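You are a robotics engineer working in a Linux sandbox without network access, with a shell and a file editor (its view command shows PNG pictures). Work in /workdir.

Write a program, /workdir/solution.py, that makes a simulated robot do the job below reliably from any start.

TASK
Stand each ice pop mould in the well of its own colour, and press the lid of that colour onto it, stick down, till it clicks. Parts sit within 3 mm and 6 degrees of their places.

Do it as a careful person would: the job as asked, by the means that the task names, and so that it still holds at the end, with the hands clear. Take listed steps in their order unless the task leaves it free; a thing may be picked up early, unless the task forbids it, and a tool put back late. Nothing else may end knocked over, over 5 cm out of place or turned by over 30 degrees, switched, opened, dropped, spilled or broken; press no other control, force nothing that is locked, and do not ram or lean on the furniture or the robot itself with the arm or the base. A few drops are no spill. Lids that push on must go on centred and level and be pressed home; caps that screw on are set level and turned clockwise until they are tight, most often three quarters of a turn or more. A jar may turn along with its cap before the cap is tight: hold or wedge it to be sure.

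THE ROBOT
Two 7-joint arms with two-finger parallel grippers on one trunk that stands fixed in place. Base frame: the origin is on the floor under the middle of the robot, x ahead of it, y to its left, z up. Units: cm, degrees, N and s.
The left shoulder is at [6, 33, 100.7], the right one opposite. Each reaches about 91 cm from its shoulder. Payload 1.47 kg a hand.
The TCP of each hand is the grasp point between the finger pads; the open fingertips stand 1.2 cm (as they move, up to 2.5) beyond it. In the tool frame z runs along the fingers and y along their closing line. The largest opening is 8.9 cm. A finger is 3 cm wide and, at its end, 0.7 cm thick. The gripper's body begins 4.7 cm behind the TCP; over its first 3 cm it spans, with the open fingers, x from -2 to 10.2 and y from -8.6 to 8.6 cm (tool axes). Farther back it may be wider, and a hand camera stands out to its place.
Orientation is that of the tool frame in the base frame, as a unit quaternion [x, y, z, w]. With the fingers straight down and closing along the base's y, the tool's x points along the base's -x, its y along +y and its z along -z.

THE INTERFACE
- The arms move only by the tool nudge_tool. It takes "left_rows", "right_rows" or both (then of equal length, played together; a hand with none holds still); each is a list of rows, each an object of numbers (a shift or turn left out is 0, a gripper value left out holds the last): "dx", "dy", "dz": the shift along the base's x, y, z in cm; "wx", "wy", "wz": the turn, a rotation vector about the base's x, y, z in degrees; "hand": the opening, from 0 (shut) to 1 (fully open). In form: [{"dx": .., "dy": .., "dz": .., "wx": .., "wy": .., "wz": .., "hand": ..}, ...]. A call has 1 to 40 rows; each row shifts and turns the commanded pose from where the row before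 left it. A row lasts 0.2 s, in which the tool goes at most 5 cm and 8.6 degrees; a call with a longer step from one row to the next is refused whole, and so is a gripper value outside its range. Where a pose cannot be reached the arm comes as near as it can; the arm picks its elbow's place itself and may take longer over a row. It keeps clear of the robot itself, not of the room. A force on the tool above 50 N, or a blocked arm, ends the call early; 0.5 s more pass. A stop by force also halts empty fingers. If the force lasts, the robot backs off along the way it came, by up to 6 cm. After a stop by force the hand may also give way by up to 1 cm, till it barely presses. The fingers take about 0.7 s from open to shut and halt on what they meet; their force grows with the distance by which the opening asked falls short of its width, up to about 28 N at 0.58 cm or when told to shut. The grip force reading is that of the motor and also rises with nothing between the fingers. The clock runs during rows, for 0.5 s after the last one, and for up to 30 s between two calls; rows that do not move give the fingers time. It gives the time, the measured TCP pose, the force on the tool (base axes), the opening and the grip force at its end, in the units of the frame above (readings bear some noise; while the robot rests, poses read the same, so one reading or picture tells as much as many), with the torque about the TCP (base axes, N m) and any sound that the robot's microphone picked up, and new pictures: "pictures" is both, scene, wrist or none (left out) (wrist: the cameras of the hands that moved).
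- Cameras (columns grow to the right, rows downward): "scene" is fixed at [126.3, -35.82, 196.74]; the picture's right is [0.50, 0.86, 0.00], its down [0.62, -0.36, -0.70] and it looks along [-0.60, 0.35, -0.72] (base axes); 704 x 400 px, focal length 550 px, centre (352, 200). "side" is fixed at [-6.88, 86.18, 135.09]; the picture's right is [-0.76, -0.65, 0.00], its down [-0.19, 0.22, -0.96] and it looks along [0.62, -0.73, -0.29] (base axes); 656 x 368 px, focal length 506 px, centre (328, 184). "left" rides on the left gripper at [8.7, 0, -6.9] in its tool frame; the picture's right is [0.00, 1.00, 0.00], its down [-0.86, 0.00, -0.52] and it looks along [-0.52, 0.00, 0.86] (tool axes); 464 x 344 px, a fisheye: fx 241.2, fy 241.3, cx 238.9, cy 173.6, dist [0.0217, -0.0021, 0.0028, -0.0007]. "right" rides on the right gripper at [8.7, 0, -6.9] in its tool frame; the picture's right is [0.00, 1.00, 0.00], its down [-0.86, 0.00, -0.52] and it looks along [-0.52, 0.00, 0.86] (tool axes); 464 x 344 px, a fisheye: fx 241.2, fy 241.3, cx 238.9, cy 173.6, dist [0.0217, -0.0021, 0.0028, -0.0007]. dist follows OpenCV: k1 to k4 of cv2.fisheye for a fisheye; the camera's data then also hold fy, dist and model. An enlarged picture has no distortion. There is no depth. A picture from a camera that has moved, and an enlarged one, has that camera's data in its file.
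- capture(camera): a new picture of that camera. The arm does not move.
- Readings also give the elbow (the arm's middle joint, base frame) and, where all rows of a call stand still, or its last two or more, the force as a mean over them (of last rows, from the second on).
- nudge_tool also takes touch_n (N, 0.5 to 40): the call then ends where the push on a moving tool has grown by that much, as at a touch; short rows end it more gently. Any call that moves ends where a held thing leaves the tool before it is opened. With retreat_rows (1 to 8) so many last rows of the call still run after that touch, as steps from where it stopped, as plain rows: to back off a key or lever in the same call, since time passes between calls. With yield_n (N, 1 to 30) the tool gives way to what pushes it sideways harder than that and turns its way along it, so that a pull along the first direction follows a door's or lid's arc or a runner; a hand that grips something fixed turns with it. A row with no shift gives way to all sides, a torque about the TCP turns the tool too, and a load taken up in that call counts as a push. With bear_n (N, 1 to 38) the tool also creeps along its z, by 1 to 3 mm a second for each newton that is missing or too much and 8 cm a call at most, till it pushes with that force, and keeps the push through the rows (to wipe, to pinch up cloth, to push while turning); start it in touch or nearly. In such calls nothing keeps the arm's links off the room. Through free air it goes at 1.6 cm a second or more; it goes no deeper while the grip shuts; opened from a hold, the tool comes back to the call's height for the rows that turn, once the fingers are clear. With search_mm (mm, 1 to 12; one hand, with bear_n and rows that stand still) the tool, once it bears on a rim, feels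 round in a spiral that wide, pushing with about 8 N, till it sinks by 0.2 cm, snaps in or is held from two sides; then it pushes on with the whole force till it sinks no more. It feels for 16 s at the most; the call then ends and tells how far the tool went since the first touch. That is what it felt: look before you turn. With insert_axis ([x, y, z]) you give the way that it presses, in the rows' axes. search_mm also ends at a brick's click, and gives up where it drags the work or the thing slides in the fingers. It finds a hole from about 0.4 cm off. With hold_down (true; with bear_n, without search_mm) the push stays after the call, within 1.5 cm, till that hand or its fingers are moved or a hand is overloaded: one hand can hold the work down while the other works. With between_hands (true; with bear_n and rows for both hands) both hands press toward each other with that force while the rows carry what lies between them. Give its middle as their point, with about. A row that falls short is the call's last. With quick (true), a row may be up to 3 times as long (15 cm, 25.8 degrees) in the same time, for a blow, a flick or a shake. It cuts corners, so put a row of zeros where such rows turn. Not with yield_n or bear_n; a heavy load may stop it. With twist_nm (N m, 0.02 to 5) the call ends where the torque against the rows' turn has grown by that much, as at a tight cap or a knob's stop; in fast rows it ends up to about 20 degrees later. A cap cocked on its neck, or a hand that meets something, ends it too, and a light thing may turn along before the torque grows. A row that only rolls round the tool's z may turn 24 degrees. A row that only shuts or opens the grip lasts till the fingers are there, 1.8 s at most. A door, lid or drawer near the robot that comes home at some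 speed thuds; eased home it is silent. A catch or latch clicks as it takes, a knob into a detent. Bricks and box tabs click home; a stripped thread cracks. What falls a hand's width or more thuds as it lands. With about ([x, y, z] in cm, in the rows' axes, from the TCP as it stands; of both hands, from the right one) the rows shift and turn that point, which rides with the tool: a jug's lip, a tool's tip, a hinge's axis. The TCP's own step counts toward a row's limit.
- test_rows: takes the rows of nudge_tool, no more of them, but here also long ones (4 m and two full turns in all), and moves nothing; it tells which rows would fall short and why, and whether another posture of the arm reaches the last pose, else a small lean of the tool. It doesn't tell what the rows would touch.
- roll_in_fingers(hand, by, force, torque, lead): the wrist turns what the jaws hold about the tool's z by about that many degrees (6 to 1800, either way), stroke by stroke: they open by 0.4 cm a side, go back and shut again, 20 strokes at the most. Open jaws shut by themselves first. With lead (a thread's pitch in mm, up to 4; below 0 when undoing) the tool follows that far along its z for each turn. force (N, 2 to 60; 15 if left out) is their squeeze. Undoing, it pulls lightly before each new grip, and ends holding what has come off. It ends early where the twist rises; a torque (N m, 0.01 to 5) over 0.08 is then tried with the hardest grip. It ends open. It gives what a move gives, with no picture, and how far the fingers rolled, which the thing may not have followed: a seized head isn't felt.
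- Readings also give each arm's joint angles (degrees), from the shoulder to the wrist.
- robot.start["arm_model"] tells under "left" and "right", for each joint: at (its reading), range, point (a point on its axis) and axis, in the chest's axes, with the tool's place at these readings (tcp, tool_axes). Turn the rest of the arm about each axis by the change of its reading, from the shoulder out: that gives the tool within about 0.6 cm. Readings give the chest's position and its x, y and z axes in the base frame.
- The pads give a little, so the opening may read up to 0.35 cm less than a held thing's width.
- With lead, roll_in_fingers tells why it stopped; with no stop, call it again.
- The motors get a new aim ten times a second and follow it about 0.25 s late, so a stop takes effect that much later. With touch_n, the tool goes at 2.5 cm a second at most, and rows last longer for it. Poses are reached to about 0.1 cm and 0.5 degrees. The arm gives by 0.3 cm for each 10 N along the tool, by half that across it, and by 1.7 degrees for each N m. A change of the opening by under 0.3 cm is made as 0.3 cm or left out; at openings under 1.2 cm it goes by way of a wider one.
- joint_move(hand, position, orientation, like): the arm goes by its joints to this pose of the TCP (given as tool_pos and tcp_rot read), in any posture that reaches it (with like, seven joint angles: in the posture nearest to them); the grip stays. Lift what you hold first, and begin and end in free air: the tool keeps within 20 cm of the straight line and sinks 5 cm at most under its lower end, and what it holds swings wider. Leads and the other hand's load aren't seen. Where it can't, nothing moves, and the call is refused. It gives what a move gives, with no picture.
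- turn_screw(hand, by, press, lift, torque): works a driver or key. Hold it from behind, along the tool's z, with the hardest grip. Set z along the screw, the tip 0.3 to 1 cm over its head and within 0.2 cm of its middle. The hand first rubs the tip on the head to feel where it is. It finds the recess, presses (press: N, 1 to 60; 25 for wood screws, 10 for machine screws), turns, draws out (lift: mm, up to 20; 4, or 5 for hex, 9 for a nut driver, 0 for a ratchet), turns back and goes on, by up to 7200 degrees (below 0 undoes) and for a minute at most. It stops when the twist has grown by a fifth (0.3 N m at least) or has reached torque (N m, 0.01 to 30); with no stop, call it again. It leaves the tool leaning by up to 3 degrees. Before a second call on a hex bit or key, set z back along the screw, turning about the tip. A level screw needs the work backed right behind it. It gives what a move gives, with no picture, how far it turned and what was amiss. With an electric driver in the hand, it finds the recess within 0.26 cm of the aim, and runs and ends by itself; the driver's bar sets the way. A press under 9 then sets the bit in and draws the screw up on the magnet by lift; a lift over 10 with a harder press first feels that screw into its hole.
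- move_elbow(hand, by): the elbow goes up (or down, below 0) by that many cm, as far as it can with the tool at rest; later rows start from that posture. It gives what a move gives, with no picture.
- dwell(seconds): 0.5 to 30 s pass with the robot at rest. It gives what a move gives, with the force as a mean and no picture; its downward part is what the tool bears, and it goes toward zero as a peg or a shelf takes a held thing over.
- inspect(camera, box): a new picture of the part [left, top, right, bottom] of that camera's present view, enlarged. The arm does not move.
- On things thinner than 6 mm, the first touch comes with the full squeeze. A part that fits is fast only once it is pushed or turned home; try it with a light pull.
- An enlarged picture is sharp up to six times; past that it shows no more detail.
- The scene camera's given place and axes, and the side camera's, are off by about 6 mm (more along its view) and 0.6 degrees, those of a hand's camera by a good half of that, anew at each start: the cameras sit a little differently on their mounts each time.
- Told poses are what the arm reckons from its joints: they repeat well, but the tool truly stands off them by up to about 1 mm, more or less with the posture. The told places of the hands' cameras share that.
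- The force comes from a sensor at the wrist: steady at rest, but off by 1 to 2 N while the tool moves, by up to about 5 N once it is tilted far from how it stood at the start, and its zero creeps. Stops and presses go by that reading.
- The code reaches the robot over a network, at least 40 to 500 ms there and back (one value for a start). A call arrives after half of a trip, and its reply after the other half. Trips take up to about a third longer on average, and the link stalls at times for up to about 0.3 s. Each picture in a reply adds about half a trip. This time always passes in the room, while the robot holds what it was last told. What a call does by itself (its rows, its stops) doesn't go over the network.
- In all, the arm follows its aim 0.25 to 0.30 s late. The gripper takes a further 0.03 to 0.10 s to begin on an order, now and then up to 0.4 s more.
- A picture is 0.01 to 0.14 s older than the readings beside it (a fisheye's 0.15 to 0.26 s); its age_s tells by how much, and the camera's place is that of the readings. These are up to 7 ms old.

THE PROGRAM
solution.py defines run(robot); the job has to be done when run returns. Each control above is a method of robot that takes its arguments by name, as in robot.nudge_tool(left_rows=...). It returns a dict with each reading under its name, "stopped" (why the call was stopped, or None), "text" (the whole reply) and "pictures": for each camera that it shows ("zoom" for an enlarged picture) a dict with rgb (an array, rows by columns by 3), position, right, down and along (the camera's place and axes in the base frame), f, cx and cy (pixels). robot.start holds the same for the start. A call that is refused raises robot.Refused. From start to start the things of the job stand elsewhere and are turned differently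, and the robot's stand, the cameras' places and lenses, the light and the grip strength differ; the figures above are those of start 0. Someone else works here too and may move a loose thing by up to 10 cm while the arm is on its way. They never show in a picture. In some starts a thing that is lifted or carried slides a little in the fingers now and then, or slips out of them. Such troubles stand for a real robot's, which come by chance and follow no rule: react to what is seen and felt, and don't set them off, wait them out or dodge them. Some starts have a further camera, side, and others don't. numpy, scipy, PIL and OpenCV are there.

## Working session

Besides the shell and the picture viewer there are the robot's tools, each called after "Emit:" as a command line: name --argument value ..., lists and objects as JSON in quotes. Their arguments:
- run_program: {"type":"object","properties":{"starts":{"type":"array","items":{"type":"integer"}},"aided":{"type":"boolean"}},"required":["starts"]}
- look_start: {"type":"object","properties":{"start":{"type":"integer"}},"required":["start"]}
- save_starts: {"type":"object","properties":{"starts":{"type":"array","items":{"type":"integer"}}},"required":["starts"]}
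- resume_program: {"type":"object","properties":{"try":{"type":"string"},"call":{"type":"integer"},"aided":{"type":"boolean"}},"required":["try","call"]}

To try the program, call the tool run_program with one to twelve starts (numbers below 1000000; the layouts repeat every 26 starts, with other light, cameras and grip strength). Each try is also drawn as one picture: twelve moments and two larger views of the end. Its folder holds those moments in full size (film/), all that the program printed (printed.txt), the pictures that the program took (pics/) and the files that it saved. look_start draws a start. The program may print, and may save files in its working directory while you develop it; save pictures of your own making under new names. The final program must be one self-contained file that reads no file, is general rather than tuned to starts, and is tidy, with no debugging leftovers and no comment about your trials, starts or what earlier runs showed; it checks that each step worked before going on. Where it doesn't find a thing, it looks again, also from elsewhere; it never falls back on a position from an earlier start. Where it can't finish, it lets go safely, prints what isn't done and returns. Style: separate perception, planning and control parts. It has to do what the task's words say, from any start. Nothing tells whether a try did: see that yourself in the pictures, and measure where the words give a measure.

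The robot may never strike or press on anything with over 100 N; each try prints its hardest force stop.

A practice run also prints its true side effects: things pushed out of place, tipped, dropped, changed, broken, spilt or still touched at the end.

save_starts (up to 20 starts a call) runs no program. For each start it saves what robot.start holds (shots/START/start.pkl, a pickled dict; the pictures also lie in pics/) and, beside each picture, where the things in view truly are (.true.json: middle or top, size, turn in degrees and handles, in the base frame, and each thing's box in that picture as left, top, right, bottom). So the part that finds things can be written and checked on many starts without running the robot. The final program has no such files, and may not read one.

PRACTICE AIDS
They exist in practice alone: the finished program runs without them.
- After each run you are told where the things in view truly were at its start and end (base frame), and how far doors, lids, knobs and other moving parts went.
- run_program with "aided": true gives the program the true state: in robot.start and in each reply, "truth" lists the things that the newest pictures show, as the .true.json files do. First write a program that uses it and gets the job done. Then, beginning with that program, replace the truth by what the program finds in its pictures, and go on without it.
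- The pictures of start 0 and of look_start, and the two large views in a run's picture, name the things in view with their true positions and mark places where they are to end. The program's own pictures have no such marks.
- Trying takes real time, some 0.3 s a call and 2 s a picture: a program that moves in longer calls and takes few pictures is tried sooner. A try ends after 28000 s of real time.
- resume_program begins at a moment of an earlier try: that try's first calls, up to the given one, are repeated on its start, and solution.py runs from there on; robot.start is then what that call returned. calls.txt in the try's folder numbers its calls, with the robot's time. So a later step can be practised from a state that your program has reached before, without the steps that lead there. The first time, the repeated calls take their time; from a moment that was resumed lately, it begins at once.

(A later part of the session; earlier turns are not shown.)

```bash
cd /workdir; ls; wc -l src/*.py; ls runs
```

```text
__pycache__
bak
dev
pics
runs
shots
solution.py
src
start0
tmp
  244 src/a_geometry.py
  190 src/b_views.py
  149 src/c_fit.py
  128 src/d_scene.py
   73 src/e_arm.py
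   86 src/f_room.py
  289 src/g_plan.py
  143 src/h_hand.py
  251 src/i_job.py
 1553 total
002_start1
003_start0
004_start0
005_start0
006_start9
007_start0
008_start0
009_start0
010_start0
011_start0
012_start0
```

```bash
cd /workdir; cat src/a_geometry.py src/b_views.py
```

```text
"""Stand five ice pop moulds in their wells and press their lids on.

The lids stand on their handles, so each is taken by its stick with one hand and
passed to the other, which holds the handle and brings it stick down.

Units are cm, degrees and N. Poses are 4 x 4 matrices in the robot's base frame.
"""
import itertools
import time
from collections import Counter, namedtuple

import cv2
import numpy as np
from scipy.spatial.transform import Rotation


# =============================================================================
# Geometry
# =============================================================================

def shift(x=0.0, y=0.0, z=0.0):
    pose = np.eye(4)
    pose[:3, 3] = x, y, z
    return pose


def turn(x=0.0, y=0.0, z=0.0):
    """Pose turned by a rotation vector."""
    pose = np.eye(4)
    pose[:3, :3] = cv2.Rodrigues(np.radians([x, y, z]))[0]
    return pose


def nudged(pose, step):
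    """The pose shifted by step[:3] and turned by step[3:], in its own axes."""
    return pose @ shift(*step[:3]) @ turn(*step[3:])


def inverse(pose):
    result = np.eye(4)
    result[:3, :3] = pose[:3, :3].T
    result[:3, 3] = -pose[:3, :3].T @ pose[:3, 3]
    return result


def apply(pose, points):
    return np.asarray(points, float) @ pose[:3, :3].T + pose[:3, 3]


def step_between(start, end):
    """Shift and rotation vector from one pose to another, in the base's axes."""
    rotation = Rotation.from_matrix(end[:3, :3] @ start[:3, :3].T)
    return np.r_[end[:3, 3] - start[:3, 3], rotation.as_rotvec(degrees=True)]


def gap_between(start, end):
    """Distance and angle between two poses."""
    step = step_between(start, end)
    return np.linalg.norm(step[:3]), np.linalg.norm(step[3:])


def heading(pose):
    return np.degrees(np.arctan2(pose[1, 0], pose[0, 0]))


def wrapped(angle, period=360.0):
    return (angle + period / 2) % period - period / 2


def unit(vectors):
    return vectors / np.maximum(np.linalg.norm(vectors, axis=-1, keepdims=True), 1e-9)


class Solid:
    """Convex body between two rounded rectangles (half length, half width, radius, z).

    `mouth` is the outline of an opening in its upper face.
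    """
    ANGLES = np.concatenate([np.linspace(0, 90, 7) + 90 * k for k in range(4)])
    COUNT = len(ANGLES)

    def __init__(self, lower, upper, mouth=None):
        self.lower, self.upper = self.ring(*lower), self.ring(*upper)
        self.mouth = None if mouth is None else self.ring(*mouth, upper[3])
        self.corners = np.r_[self.lower, self.upper]
        self.centre = self.corners.mean(0)
        self.radius = np.linalg.norm(self.corners - self.centre, axis=1).max()
        around = np.roll(self.lower + self.upper, -1, 0) - self.lower - self.upper
        sides = unit(np.cross(around, self.upper - self.lower))
        self.normals = np.r_[sides, [[0, 0, -1], [0, 0, 1]]]
        self.offsets = np.r_[(sides * self.lower).sum(1), -lower[3], upper[3]]

    @classmethod
    def ring(cls, length, width, radius, z):
        angles = np.radians(cls.ANGLES)
        x = np.repeat([1, -1, -1, 1], cls.COUNT // 4) * (length - radius)
        y = np.repeat([1, 1, -1, -1], cls.COUNT // 4) * (width - radius)
        return np.c_[x + radius * np.cos(angles), y + radius * np.sin(angles), np.full(cls.COUNT, z)]

    def depth(self, points):
        """How far the points lie inside the body (below zero: outside)."""
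        return (self.offsets - points @ self.normals.T).min(-1)

    def hides(self, points, eye, margin=0.0):
        """Whether the body, grown by the margin, stands between the points and the eye."""
        outside = points @ self.normals.T - self.offsets - margin
        rate = (eye - points) @ self.normals.T
        crossing = -outside / np.where(np.abs(rate) < 1e-9, 1e-9, rate)
        enters = np.where(rate < 0, crossing, -np.inf).max(1)
        leaves = np.where(rate >= 0, crossing, np.inf).min(1)
        return np.maximum(enters, 0.002) < np.minimum(leaves, 1.0)

    def edges(self, eye):
        """Segments (start, end, kind) that show from the eye."""
        facing = self.normals @ eye > self.offsets
        sides, bottom, top = facing[:-2], facing[-2], facing[-1]
        lower_next, upper_next = np.roll(self.lower, -1, 0), np.roll(self.upper, -1, 0)
        groups = [(self.lower, lower_next, sides != bottom, OUTLINE),
                  (self.upper, upper_next, sides != top, OUTLINE),
                  (lower_next, upper_next, sides != np.roll(sides, -1), OUTLINE)]
        if self.mouth is not None and top:
            groups += [(self.upper, upper_next, sides, RIM),
                       (self.mouth, np.roll(self.mouth, -1, 0), np.ones_like(sides), MOUTH)]
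        if bottom:
            groups.append((self.lower, lower_next, sides, CREASE))
        return (np.concatenate([start[shown] for start, _, shown, _ in groups]),
                np.concatenate([end[shown] for _, end, shown, _ in groups]),
                np.concatenate([np.full(shown.sum(), kind) for _, _, shown, kind in groups]))


# Kinds of edges: against the background, outer and inner edge of a rim, between two faces.
OUTLINE, RIM, MOUTH, CREASE = range(4)


def prism(length, width, radius, bottom, top, mouth=None):
    return Solid((length, width, radius, bottom), (length, width, radius, top), mouth)


# =============================================================================
# The parts. Each has x along its length and z from its closed to its open end.
# =============================================================================

COLOURS = ("pink", "blue", "green", "yellow", "red")  # as the wells follow each other
TABLE_HEIGHT = 90.0
PLATE_HEIGHT, WELL_HEIGHT, WELL_PITCH = 0.95, 4.05, 4.4
MOULD_HEIGHT, MOULD_WIDTH = 8.5, 2.74
HANDLE_WIDTH, CAP_BACK, CAP_LIP, LID_HEIGHT, STICK_WIDTH = 2.1, 3.25, 4.2, 9.75, 0.37
LID_TOUCH, LID_HOME = 3.77, 3.55  # the mould's rim along the lid's z, at first touch and clicked home

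SHAPES = {
    "well": [prism(2.49, 1.595, 1.39, PLATE_HEIGHT, WELL_HEIGHT, (2.33, 1.41, 1.22))],
    "mould": [Solid((1.96, 1.06, 0.79, 0.0), (2.265, 1.37, 1.165, MOULD_HEIGHT), (2.0, 1.1, 0.9))],
    "lid": [prism(2.635, 1.74, 1.555, CAP_BACK, CAP_LIP, (2.42, 1.54, 1.36)),
            prism(0.63, STICK_WIDTH / 2, 0.08, CAP_BACK + 0.3, LID_HEIGHT),
            prism(1.55, 0.8, 0.7, 0.4, CAP_BACK),
            prism(1.86, HANDLE_WIDTH / 2, 0.93, 0.0, 0.4)],
}


class Piece:
    """A coloured part at a pose within a body; a body is a list of pieces."""

    def __init__(self, kind, colour, pose=np.eye(4)):
        self.kind, self.colour, self.pose = kind, colour, pose
        self.solids, self.part = SHAPES[kind], (kind, colour)

    def moved(self, pose):
        return Piece(self.kind, self.colour, pose @ self.pose)

    def corners(self):
        return apply(self.pose, np.concatenate([solid.corners for solid in self.solids]))

    def middle(self):
        corners = self.corners()
        return (corners.min(0) + corners.max(0)) / 2


def placed(body, pose):
    return [piece.moved(pose) for piece in body]


def solids_of(pieces):
    return [(solid, piece.pose) for piece in pieces for solid in piece.solids]


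def well_pose(colour):
    """Pose of a well in the rack's frame."""
    return shift(y=(COLOURS.index(colour) - 2) * WELL_PITCH)


def resting(kind, tilt, spin=0.0):
    """Pose of a part, tipped over by the tilt, that rests on z = 0 with its middle over the origin."""
    piece = Piece(kind, None, turn(x=tilt) @ turn(z=spin))
    return shift(*-piece.middle()[:2], -piece.corners()[:, 2].min()) @ piece.pose


WELLS = [Piece("well", colour, well_pose(colour)) for colour in COLOURS]
PLATE = prism(3.6, 11.6, 0.3, 0.0, PLATE_HEIGHT)
PARTS = list(itertools.product(("mould", "lid"), COLOURS))
# How the parts come to rest on the table; standing is the first.
RESTS = {"mould": [resting("mould", *way) for way in ((0,), (88,), (88, 90), (180,))],
         "lid": [resting("lid", *way) for way in ((0,), (78,), (105,), (77, 90), (110, 90))]}


# =============================================================================
# The hand, in the tool's frame
# =============================================================================

HANDS = ("left", "right")
FULL_OPENING = 8.9
CAMERA = shift(8.7, 0, -6.93) @ turn(y=-31.17) @ turn(z=90)
FINGER_BOXES = 4  # so many of the hand's boxes are the fingers


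def finger_reach(opening):
    """How far the fingertips stand beyond the TCP."""
    return 2.45 - 0.09 * (opening / 2 - 0.7) ** 2


def hand_boxes(opening):
    """Boxes (lower corner, upper corner) that hold the hand."""
    y, tip = opening / 2, finger_reach(opening)
    one_side = [((-1.5, y, tip - 4.45), (1.5, y + 0.7, tip)),
                ((-0.8, y, tip - 6.7), (0.8, y + 1.35, tip - 0.35)),
                ((-1.3, y + 0.3, -6.0), (1.3, y + 2.7, tip - 3.7)),
                ((-1.0, y + 2.7, -8.0), (1.0, min(y + 4.75, 8.6), tip - 4.6))]
    boxes = []
    for low, high in one_side:
        boxes += [(low, high), ((low[0], -high[1], low[2]), (high[0], -low[1], high[2]))]
    return np.array(boxes + [((-2.2, -5.1, -8.0), (2.2, 5.1, -4.7)),     # palm
                             ((-3.9, -5.1, -15.0), (3.9, 5.1, -8.0)),    # body
                             ((-6.0, -1.8, -13.0), (-3.0, 1.8, -7.5)),   # box on its back
                             ((3.5, -0.6, -12.0), (8.0, 0.6, -8.0)),     # camera stalk
                             ((7.2, -1.5, -9.7), (11.2, 1.5, -5.7)),     # camera
                             ((-5.0, -5.0, -30.0), (5.0, 5.0, -15.0))])  # wrist


def hand_screens(tool, opening):
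    """The fingers, their links and the palm as (solid, pose), to tell what they hide."""
    screens = []
    for low, high in hand_boxes(opening)[:2 * FINGER_BOXES + 1]:
        (x, y, _), (length, width, _) = (low + high) / 2, (high - low) / 2
        screens.append((prism(length, width, 0.05, low[2], high[2]), tool @ shift(x, y)))
    return screens


# =============================================================================
# Perception: pictures
# =============================================================================

WOOD, PALE, UNKNOWN = 5, 6, 7  # labels of pixels that have none of the parts' colours


def label_colours(rgb):
    """For each pixel the index of its part colour, or WOOD, PALE or UNKNOWN (dark)."""
    smooth = cv2.GaussianBlur(rgb.astype(np.float32) / 255, (0, 0), 0.7)
    hue, strength, value = cv2.split(cv2.cvtColor(smooth, cv2.COLOR_RGB2HSV))
    hue = np.where(hue > 290, hue - 360, hue)
    red = (hue > -4) & (hue < 16) & (strength > 0.55)
    tests = [(hue < 9) & (hue > -45) & (strength > 0.2) & ~red,
             (hue > 195) & (hue < 255) & (strength > 0.27),
             (hue > 66) & (hue < 160) & (strength > 0.3),
             (hue > 33) & (hue < 62) & (strength > np.clip(0.62 - (hue - 36) * 0.016, 0.42, 0.68)),
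             red]
    labels = np.where((strength > 0.22) & (hue > 9) & (hue < 48), WOOD, PALE).astype(np.uint8)
    labels[value < 0.22] = UNKNOWN
    for index, test in enumerate(tests):
        labels[test & (value > 0.13)] = index
    return labels


def camera_pose(picture):
    axes = np.array([picture["right"], picture["down"], picture["along"]], float).T
    pose = shift(*picture["position"])
    pose[:3, :3] = Rotation.from_matrix(axes).as_matrix()
    return pose


class View:
    """A picture with its camera.

    `mount` corrects the camera's told pose; `screens` are parts of the robot in its way.
    """

    def __init__(self, picture, mount=np.eye(4), screens=()):
        self.rgb = np.asarray(picture["rgb"])
        self.size = np.array(self.rgb.shape[1::-1])
        self.told = camera_pose(picture)
        self.pose = self.told @ mount
        self.focal = np.array([picture["f"], picture.get("fy", picture["f"])], float)
        self.centre = np.array([picture["cx"], picture["cy"]], float) - 0.5
        self.fisheye = picture["dist"] if picture.get("model") == "fisheye" else None
        self.labels = label_colours(self.rgb)
        self.smooth = cv2.GaussianBlur(self.rgb.astype(np.float32), (0, 0), 0.8)
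        self.screens = list(screens)

    @property
    def eye(self):
        return self.pose[:3, 3]

    def project(self, points, pose=None):
        local = apply(inverse(self.pose if pose is None else pose), points)
        if self.fisheye is None:
            flat = local[..., :2] / np.maximum(local[..., 2:], 0.1)
        else:
            radius = np.maximum(np.linalg.norm(local[..., :2], axis=-1, keepdims=True), 1e-9)
            angle = np.arctan2(radius, local[..., 2:])
            bend = 1 + sum(k * angle ** (2 * n + 2) for n, k in enumerate(self.fisheye))
            flat = local[..., :2] / radius * angle * bend
        return flat * self.focal + self.centre

    def contains(self, pixels, border=0.0):
        return ((pixels >= border) & (pixels <= self.size - 1 - border)).all(-1)

    def pixels_per_cm(self, points):
        return self.focal[0] / np.linalg.norm(points - self.eye, axis=-1)

    def outlines(self, solids):
        """The convex outline of each (solid, pose), in eighths of a pixel."""
        pixels = self.project(np.array([apply(pose, solid.corners) for solid, pose in solids]))
        return [cv2.convexHull(corners) for corners in np.round(8 * np.clip(pixels, -4000, 4000)).astype(np.int32)]

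    def silhouette(self, solids, grow=0):
        """Mask of the pixels that the (solid, pose) cover."""
        mask = np.zeros(self.labels.shape, np.uint8)
        for outline in self.outlines(solids) if solids else ():
            cv2.fillConvexPoly(mask, outline, 1, shift=3)
        return cv2.dilate(mask, np.ones((2 * grow + 1, 2 * grow + 1), np.uint8)) > 0


# =============================================================================
# Perception: finding a body by its silhouette
# =============================================================================

class Search:
    """Finds bodies in some views; the pixels of the `known` pieces count for nothing."""
    CELL = 0.5
    XS, YS, ZS = np.arange(36, 92, CELL), np.arange(-62, 56, CELL), np.arange(0.5, 13, 1.0)

    def __init__(self, views, known=()):
        self.views = views
        self.labels = [np.where(view.silhouette(view.screens), UNKNOWN, view.labels) for view in views]
        self.cells = None
        self.explain(known)

    def explain(self, pieces):
        for view, labels in zip(self.views, self.labels):
            for piece in pieces:
                grow = min(int(0.25 * view.pixels_per_cm(piece.pose[:3, 3])), 20)
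                covered = view.silhouette(solids_of([piece]), grow)
                labels[covered & (labels == COLOURS.index(piece.colour))] = UNKNOWN

    @staticmethod
    def votes(piece):
        """What each label says for the piece being there."""
        votes = np.array([-0.25] * len(COLOURS) + [-1.0, -0.05 if piece.kind == "well" else -0.8, -0.05])
        votes[COLOURS.index(piece.colour)] = 1.0
        return votes.astype(np.float32)

    def cover(self, pieces):
        """Area (cm2) that speaks for the pieces less that against them, and their seen area."""
        score = area = 0.0
        for view, labels in zip(self.views, self.labels):
            for piece in pieces:
                outlines = view.outlines(solids_of([piece]))
                corners = np.concatenate(outlines)[:, 0] // 8
                low, high = np.maximum(corners.min(0), 0), np.minimum(corners.max(0) + 2, view.size)
                if (high <= low).any():
                    continue
                mask = np.zeros((high - low)[::-1], np.uint8)
                for outline in outlines:
                    cv2.fillConvexPoly(mask, outline - 8 * low.astype(np.int32), 1, shift=3)
                counts = np.bincount(labels[low[1]:high[1], low[0]:high[0]][mask > 0], minlength=UNKNOWN + 1)
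                scale = view.pixels_per_cm(piece.pose[:3, 3]) ** -2
                score += scale * counts @ self.votes(piece)
                area += scale * counts[:UNKNOWN].sum()
        return score, area

    def polish(self, body, pose, steps):
        """Take the given steps, and ever smaller ones, while the silhouette fits better."""
        best = self.cover(placed(body, pose))[0]
        for size in (1.0, 0.5, 0.2):
            for _ in range(10):
                before = best
                for step in size * np.r_[steps, -steps]:
                    trial = nudged(pose, step)
                    score = self.cover(placed(body, trial))[0]
                    if score > best:
                        best, pose = score, trial
                if best == before:
                    break
        return pose

    def candidates(self, body, table, headings, count):
        """The best poses on a grid over the table, judged by points within the body."""
        if self.cells is None:
            grid = np.stack(np.meshgrid(table + self.ZS, self.XS, self.YS, indexing="ij"), -1)[..., [1, 2, 0]]
            pixels = [np.round(view.project(grid)) for view in self.views]
            seen = [view.contains(at) for view, at in zip(self.views, pixels)]
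            self.cells = [(inside, at[inside].astype(int).T) for inside, at in zip(seen, pixels)]
        scores = np.zeros((len(headings), len(self.XS), len(self.YS)), np.float32)
        for piece in body:
            field = np.zeros((len(self.ZS), len(self.XS), len(self.YS)), np.float32)
            for labels, (seen, (u, v)) in zip(self.labels, self.cells):
                field[seen] += self.votes(piece)[labels[v, u]]
            points = apply(piece.pose, np.concatenate(
                [solid.centre + share * (solid.corners[3::7] - solid.centre)
                 for solid in piece.solids for share in (0.4, 0.85)]))
            for score, angle in zip(scores, headings):
                for x, y, z in apply(turn(z=angle), points):
                    layer = field[int(np.clip(z, 0, len(self.ZS) - 1))]
                    score += np.roll(layer, (-round(x / self.CELL), -round(y / self.CELL)), (0, 1))
        poses = []
        for _ in range(count):
            k, i, j = np.unravel_index(scores.argmax(), scores.shape)
            if scores[k, i, j] <= 0:
                break
            poses.append(shift(self.XS[i], self.YS[j], table) @ turn(z=headings[k]))
            scores[:, max(i - 6, 0):i + 7, max(j - 6, 0):j + 7] = 0
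        return poses

    def find(self, body, table, rest=np.eye(4), sweep=180):
        """Pose, score and share of agreement of the best match of the body resting as `rest`."""
        resting, best = placed(body, rest), (None, 0.0, 0.0)
        span = max(np.linalg.norm(piece.corners()[:, :2], axis=1).max() for piece in resting)
        steps = np.diag([0.6, 0.6, 0, 0, 0, np.degrees(0.6 / span)])[[0, 1, 5]]
        for pose in self.candidates(resting, table, np.arange(0, sweep, 12.0), 3):
            pose = self.polish(resting, pose, steps[:2])
            turned = [pose @ turn(z=angle) for angle in np.arange(0, sweep, 20)]
            pose = self.polish(resting, max(turned, key=lambda trial: self.cover(placed(resting, trial))[0]), steps)
            score, area = self.cover(placed(resting, pose))
            if score > best[1]:
                best = pose @ rest, score, score / area
        return best
```

```bash
cd /workdir; cat src/c_fit.py src/d_scene.py
```

```text
# =============================================================================
# Perception: measuring a pose from edges
# =============================================================================

def hidden(points, eye, solids, margin):
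    """Which of the points the (solid, pose) hide from the eye."""
    result = np.zeros(len(points), bool)
    middle = points.mean(0)
    sight, spread = unit(middle - eye), np.linalg.norm(points - middle, axis=1).max()
    for solid, pose in solids:
        if np.linalg.norm(np.cross(apply(pose, solid.centre) - eye, sight)) < spread + solid.radius + margin:
            local = inverse(pose)
            result |= solid.hides(apply(local, points), apply(local, eye), margin)
    return result


def edge_points(view, piece, scene):
    """Points on the piece's edges that the view should show, their kinds and outward normals."""
    kin = view.silhouette(solids_of([other for other in scene if other.colour == piece.colour]))
    found = []
    for solid in piece.solids:
        start, end, kinds = solid.edges(apply(inverse(piece.pose), view.eye))
        counts = np.maximum(np.round(np.linalg.norm(end - start, axis=1) / 0.2), 1).astype(int)
        index = np.repeat(np.arange(len(counts)), counts)
        along = np.concatenate([(np.arange(count) + 0.5) / count for count in counts])[:, None]
        local, kinds = start[index] + along * (end - start)[index], kinds[index]
        points = apply(piece.pose, local)
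        pixels = view.project(points)
        tangents = unit(view.project(apply(piece.pose, local + 0.01 * unit(end - start)[index])) - pixels)
        normals = tangents[:, ::-1] * [1, -1]
        middles = np.where(kinds[:, None] == OUTLINE, solid.centre, solid.upper.mean(0))
        normals *= np.where(((pixels - view.project(apply(piece.pose, middles))) * normals).sum(1) < 0, -1, 1)[:, None]
        beyond = pixels + normals * np.maximum(0.12 * view.pixels_per_cm(points), 2.0)[:, None]
        others = [(other, pose) for other, pose in solids_of(scene) if not (other is solid and pose is piece.pose)]
        keep = (view.contains(pixels, 4) & view.contains(beyond)
                & ~hidden(points, view.eye, others, 0.03) & ~hidden(points, view.eye, view.screens, 0.1))
        if piece.kind == "well":
            keep &= local[:, 2] > WELL_HEIGHT - 0.8  # lower down the wall mirrors the white plate
        u, v = np.round(beyond[keep]).astype(int).T
        kinds = np.where((kinds[keep] == OUTLINE) & kin[v, u], CREASE, kinds[keep])
        found.append((points[keep], kinds, normals[keep]))
    return [np.concatenate(column) for column in zip(*found)]


def profiles(image, pixels, normals, offsets):
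    """The image along each normal, averaged a little along the edge."""
    total = 0.0
    for across in (-1.5, 0.0, 1.5):
        at = (pixels + across * normals[:, ::-1] * [1, -1])[:, None] + normals[:, None] * offsets[:, None]
        at = at.astype(np.float32)
        total = total + cv2.remap(image, at[..., 0], at[..., 1], cv2.INTER_LINEAR, borderMode=cv2.BORDER_REPLICATE)
    return total / 3


def match_edges(view, piece, scene, reach):
    """Edge points of the piece, with their normals and the pixels where the picture has them.

    Only matched points are returned; the last value is the number that were looked for.
    """
    points, kinds, normals = edge_points(view, piece, scene)
    if reach > 0.2:  # from afar only the signed edges are safe
        points, normals, kinds = (column[kinds != CREASE] for column in (points, normals, kinds))
    if not len(points):
        return points, normals, normals, 0
    pixels, scale = view.project(points), view.pixels_per_cm(points.mean(0))
    span, lag = max(int(reach * scale), 2), int(np.clip(0.08 * scale, 2, 5))
    offsets = np.arange(-span - lag - 3, span + lag + 4.0)
    member = (view.labels == COLOURS.index(piece.colour)).astype(np.float32)
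    colours = profiles(view.smooth, pixels, normals, offsets)
    inside = profiles(member, pixels, normals, offsets)
    light = np.log(colours.max(2) + 20)

    def falls(values):
        sums = np.cumsum(values, 1)
        middle = np.arange(lag + 3, len(offsets) - lag - 3)
        return (sums[:, middle - 1] - sums[:, middle - lag - 1] - sums[:, middle + lag] + sums[:, middle]) / lag

    glow = falls(inside * np.clip(colours.max(2) / 110, 0, 1))
    shade = falls(light) * inside[:, lag + 3:-lag - 3]
    strength = np.choose(kinds[:, None], [glow, 2 * shade + glow, -2 * shade - glow, 1.5 * np.abs(shade)])
    near = offsets[lag + 3:-lag - 3]
    best = (strength * np.exp(-0.5 * (near / span) ** 2)).argmax(1)
    rows = np.arange(len(points))
    matched = strength[rows, best] > 0.2

    best = best + lag + 3
    contrast = unit(colours[rows, best + lag] - colours[rows, best - lag])
    window = best[:, None] + np.arange(-3, 4)
    slope = ((colours[rows[:, None], window + 1] - colours[rows[:, None], window - 1]) * contrast[:, None]).sum(2)
    weight = np.maximum(slope - 0.5 * slope.max(1, keepdims=True), 0) + 1e-9
    offset = (weight * offsets[window]).sum(1) / weight.sum(1)
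    targets = pixels + normals * offset[:, None]
    return points[matched], normals[matched], targets[matched], len(points)


def fit_edges(views, body, others, poses_of, spread, reaches):
    """Find the parameters at which the body's edges lie on those of the pictures.

    `poses_of(parameters)` gives the body's pose and each camera's; `spread` is how far each
    parameter is expected to lie from zero. Returns the parameters and, for each view, the
    share of the edges that fit and their number.
    """
    spread = np.asarray(spread, float)
    values = np.zeros(len(spread))
    for reach in reaches:
        pose, cameras = poses_of(values)
        pieces, matches = placed(body, pose), []
        for view, camera in zip(views, cameras):
            view.pose = camera
            found = [match_edges(view, piece, pieces + list(others), reach) for piece in pieces]
            points, normals, targets = (np.concatenate([entry[k] for entry in found]) for k in range(3))
            matches.append((apply(inverse(pose), points), normals / view.pixels_per_cm(points)[:, None],
                            targets, sum(entry[3] for entry in found)))

        def misses(trial):
            body_pose, camera_poses = poses_of(trial)
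            return [((view.project(apply(body_pose, points), camera) - targets) * normals).sum(1)
                    for view, camera, (points, normals, targets, _) in zip(views, camera_poses, matches)]

        for tolerance in (reach, reach / 2.5, reach / 5):
            miss = np.concatenate(misses(values))
            jacobian = np.array([np.concatenate(misses(values + step)) - miss for step in np.diag(spread * 1e-3)]) * 1e3
            weights = 1 / (1 + (miss / tolerance) ** 2) ** 2 / max(0.08, reach) ** 2
            normal = (jacobian * weights) @ jacobian.T + np.eye(len(values))
            values = values - spread * np.linalg.solve(normal, (jacobian * weights) @ miss + values / spread)
    counts = [(np.abs(miss) < 0.05).sum() for miss in misses(values)]
    return values, [(count / max(match[3], 1), count) for count, match in zip(counts, matches)]


REACHES = (0.6, 0.5, 0.35, 0.25, 0.16, 0.12, 0.1)


def measure(views, body, pose, spread, others=(), reaches=REACHES):
    """The body's pose near the given one, and the share of its edges that fit (0 if few show)."""
    cameras = [view.pose for view in views]
    values, fits = fit_edges(views, body, others, lambda step: (nudged(pose, step), cameras), spread, reaches)
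    return nudged(pose, values), max(share if count >= 25 else 0.0 for share, count in fits)


def calibrate(views, rack, others):
    """A hand camera's mount and the rack's pose, from views of the rack from several sides."""
    def poses_of(values):
        return nudged(rack, values[:6]), [nudged(view.told, values[6:]) for view in views]

    spread = [1.0, 1.0, 0.3, 0.1, 0.1, 4.0] + [0.35] * 3 + [0.4] * 3
    values, fits = fit_edges(views, WELLS, others, poses_of, spread, (0.9, 0.7) + REACHES)
    return nudged(np.eye(4), values[6:]), nudged(rack, values[:6]), min(share for share, _ in fits)


# =============================================================================
# Perception: where everything is
# =============================================================================

FOUND, MEASURED = 0.35, 0.4  # least share of a silhouette, and of edges, that has to fit


def refine(view, body, pose, spread, others):
    """Measure a body that may be well off the given pose: by its silhouette, then by its edges."""
    steps = np.diag(np.minimum(np.array(spread) / 2, [0.4] * 3 + [5] * 3))
    rough = Search([view], others).polish(body, pose, steps[np.array(spread) > [0.3] * 3 + [3] * 3])
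    return max((measure([view], body, start, spread, others) for start in (pose, rough)), key=lambda fit: fit[1])


class Scene:
    """What is known of the table: the rack, the parts in place in it and the loose parts."""

    def __init__(self):
        self.rack = None
        self.seated = set()
        self.loose = {}
        self.zone = None  # outline of the area where the job's things stood, free of other things

    @property
    def table(self):
        return TABLE_HEIGHT if self.rack is None else self.rack[2, 3]

    @staticmethod
    def in_rack(part):
        """The part at its place, in the rack's frame."""
        kind, colour = part
        pose = well_pose(colour) @ shift(z=PLATE_HEIGHT)
        return Piece(kind, colour, pose if kind == "mould" else pose @ shift(z=MOULD_HEIGHT + LID_HOME) @ turn(x=180))

    def seat(self, part):
        return self.in_rack(part).moved(self.rack)

    def rack_body(self):
        return WELLS + [self.in_rack(part) for part in PARTS if part in self.seated]

    def pieces(self, but=()):
        known = [] if self.rack is None else placed(self.rack_body(), self.rack)
        return [piece for piece in known + list(self.loose.values()) if piece.part not in but]

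    def find_rack(self, views):
        pose, _, share = Search(views).find(self.rack_body(), self.table, sweep=360)
        found = share > FOUND / 3  # from above, the wells show mostly their white floors
        if found:
            self.rack = pose
        return found

    def find_parts(self, views, wanted):
        """Look for the wanted parts at their places and all over the table; returns those not found."""
        search, self.loose, missing = Search(views, placed(WELLS, self.rack)), {}, []
        for part in wanted:
            kind, colour = part
            best, (score, area) = self.seat(part), search.cover([self.seat(part)])
            at_seat = score > 0.15 * area and (kind == "mould" or ("mould", colour) in self.seated)
            share = 1.0 if at_seat and part in self.seated else 0.0
            score = score if at_seat else 0.0
            for index, rest in enumerate(RESTS[kind]):
                if share > 0.65:
                    break
                pose, rival, agreement = search.find([Piece(*part)], self.table, rest, 360 if index else 180)
                if rival > score and agreement > FOUND:
                    best, score, share, at_seat = Piece(*part, pose), rival, agreement, False
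            if at_seat and (kind == "mould" or part in self.seated):
                self.seated.add(part)
            else:
                self.seated.discard(part)
                if score > 0:
                    self.loose[part] = best
                else:
                    missing.append(part)
                    continue
            search.explain([best])
        return missing

    def mark_zone(self):
        corners = np.concatenate([piece.corners() for piece in self.pieces()])
        self.zone = cv2.convexHull(corners[:, :2].astype(np.float32))

    def gone(self, view):
        """The parts where the view shows bare table."""
        covered = view.silhouette(view.screens, 2)
        result = []
        for piece in self.pieces():
            if view.contains(view.project(piece.corners())).all():
                labels = view.labels[view.silhouette(solids_of([piece])) & ~covered]
                if len(labels) > 60 and (labels == WOOD).mean() > 0.6:
                    result.append(piece.part)
        return result

    def measure_loose(self, view, part):
        """Correct a loose part's pose; returns whether it was seen."""
        piece = self.loose[part]
        frame = shift(*piece.middle())
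        standing = piece.pose[2, 2] > 0.99
        spread = [1.0, 1.0, 0.1, 0.3, 0.3, 15] if standing else [1.0, 1.0, 0.25, 8, 8, 15]
        body = [piece.moved(inverse(frame))]
        frame, share = refine(view, body, frame, spread, self.pieces(but=[part]))
        if share > MEASURED:
            self.loose[part] = body[0].moved(frame)
        return share > MEASURED

    def measure_rack(self, view, others):
        """Correct the rack's pose; returns whether it was seen."""
        others = others + [piece for piece in self.pieces() if piece.kind != "well"]
        pose, share = measure([view], WELLS, self.rack, [0.4, 0.4, 0.03, 0.02, 0.02, 1.0], others)
        if share > MEASURED:
            self.rack = pose
        return share > MEASURED

    def measure_seated(self, view, part, others):
        """The pose of a part that is in its place, or None."""
        piece = self.seat(part)
        frame = self.seat(("mould", piece.colour)).pose @ shift(z=MOULD_HEIGHT)
        body = [piece.moved(inverse(frame))]
        frame, share = measure([view], body, frame, [0.3, 0.3, 0.08, 1.0, 1.0, 5], others + self.pieces(but=[part]))
        return frame @ body[0].pose if share > MEASURED else None


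def measure_load(view, tool, load, others):
    """The piece in the fingers, in the tool's frame, or None if it isn't seen there."""
    pose, share = refine(view, [load], tool, [0.5, 0.1, 0.5, 1.5, 8, 2.5], others)
    return load.moved(inverse(tool) @ pose) if share > MEASURED else None
```

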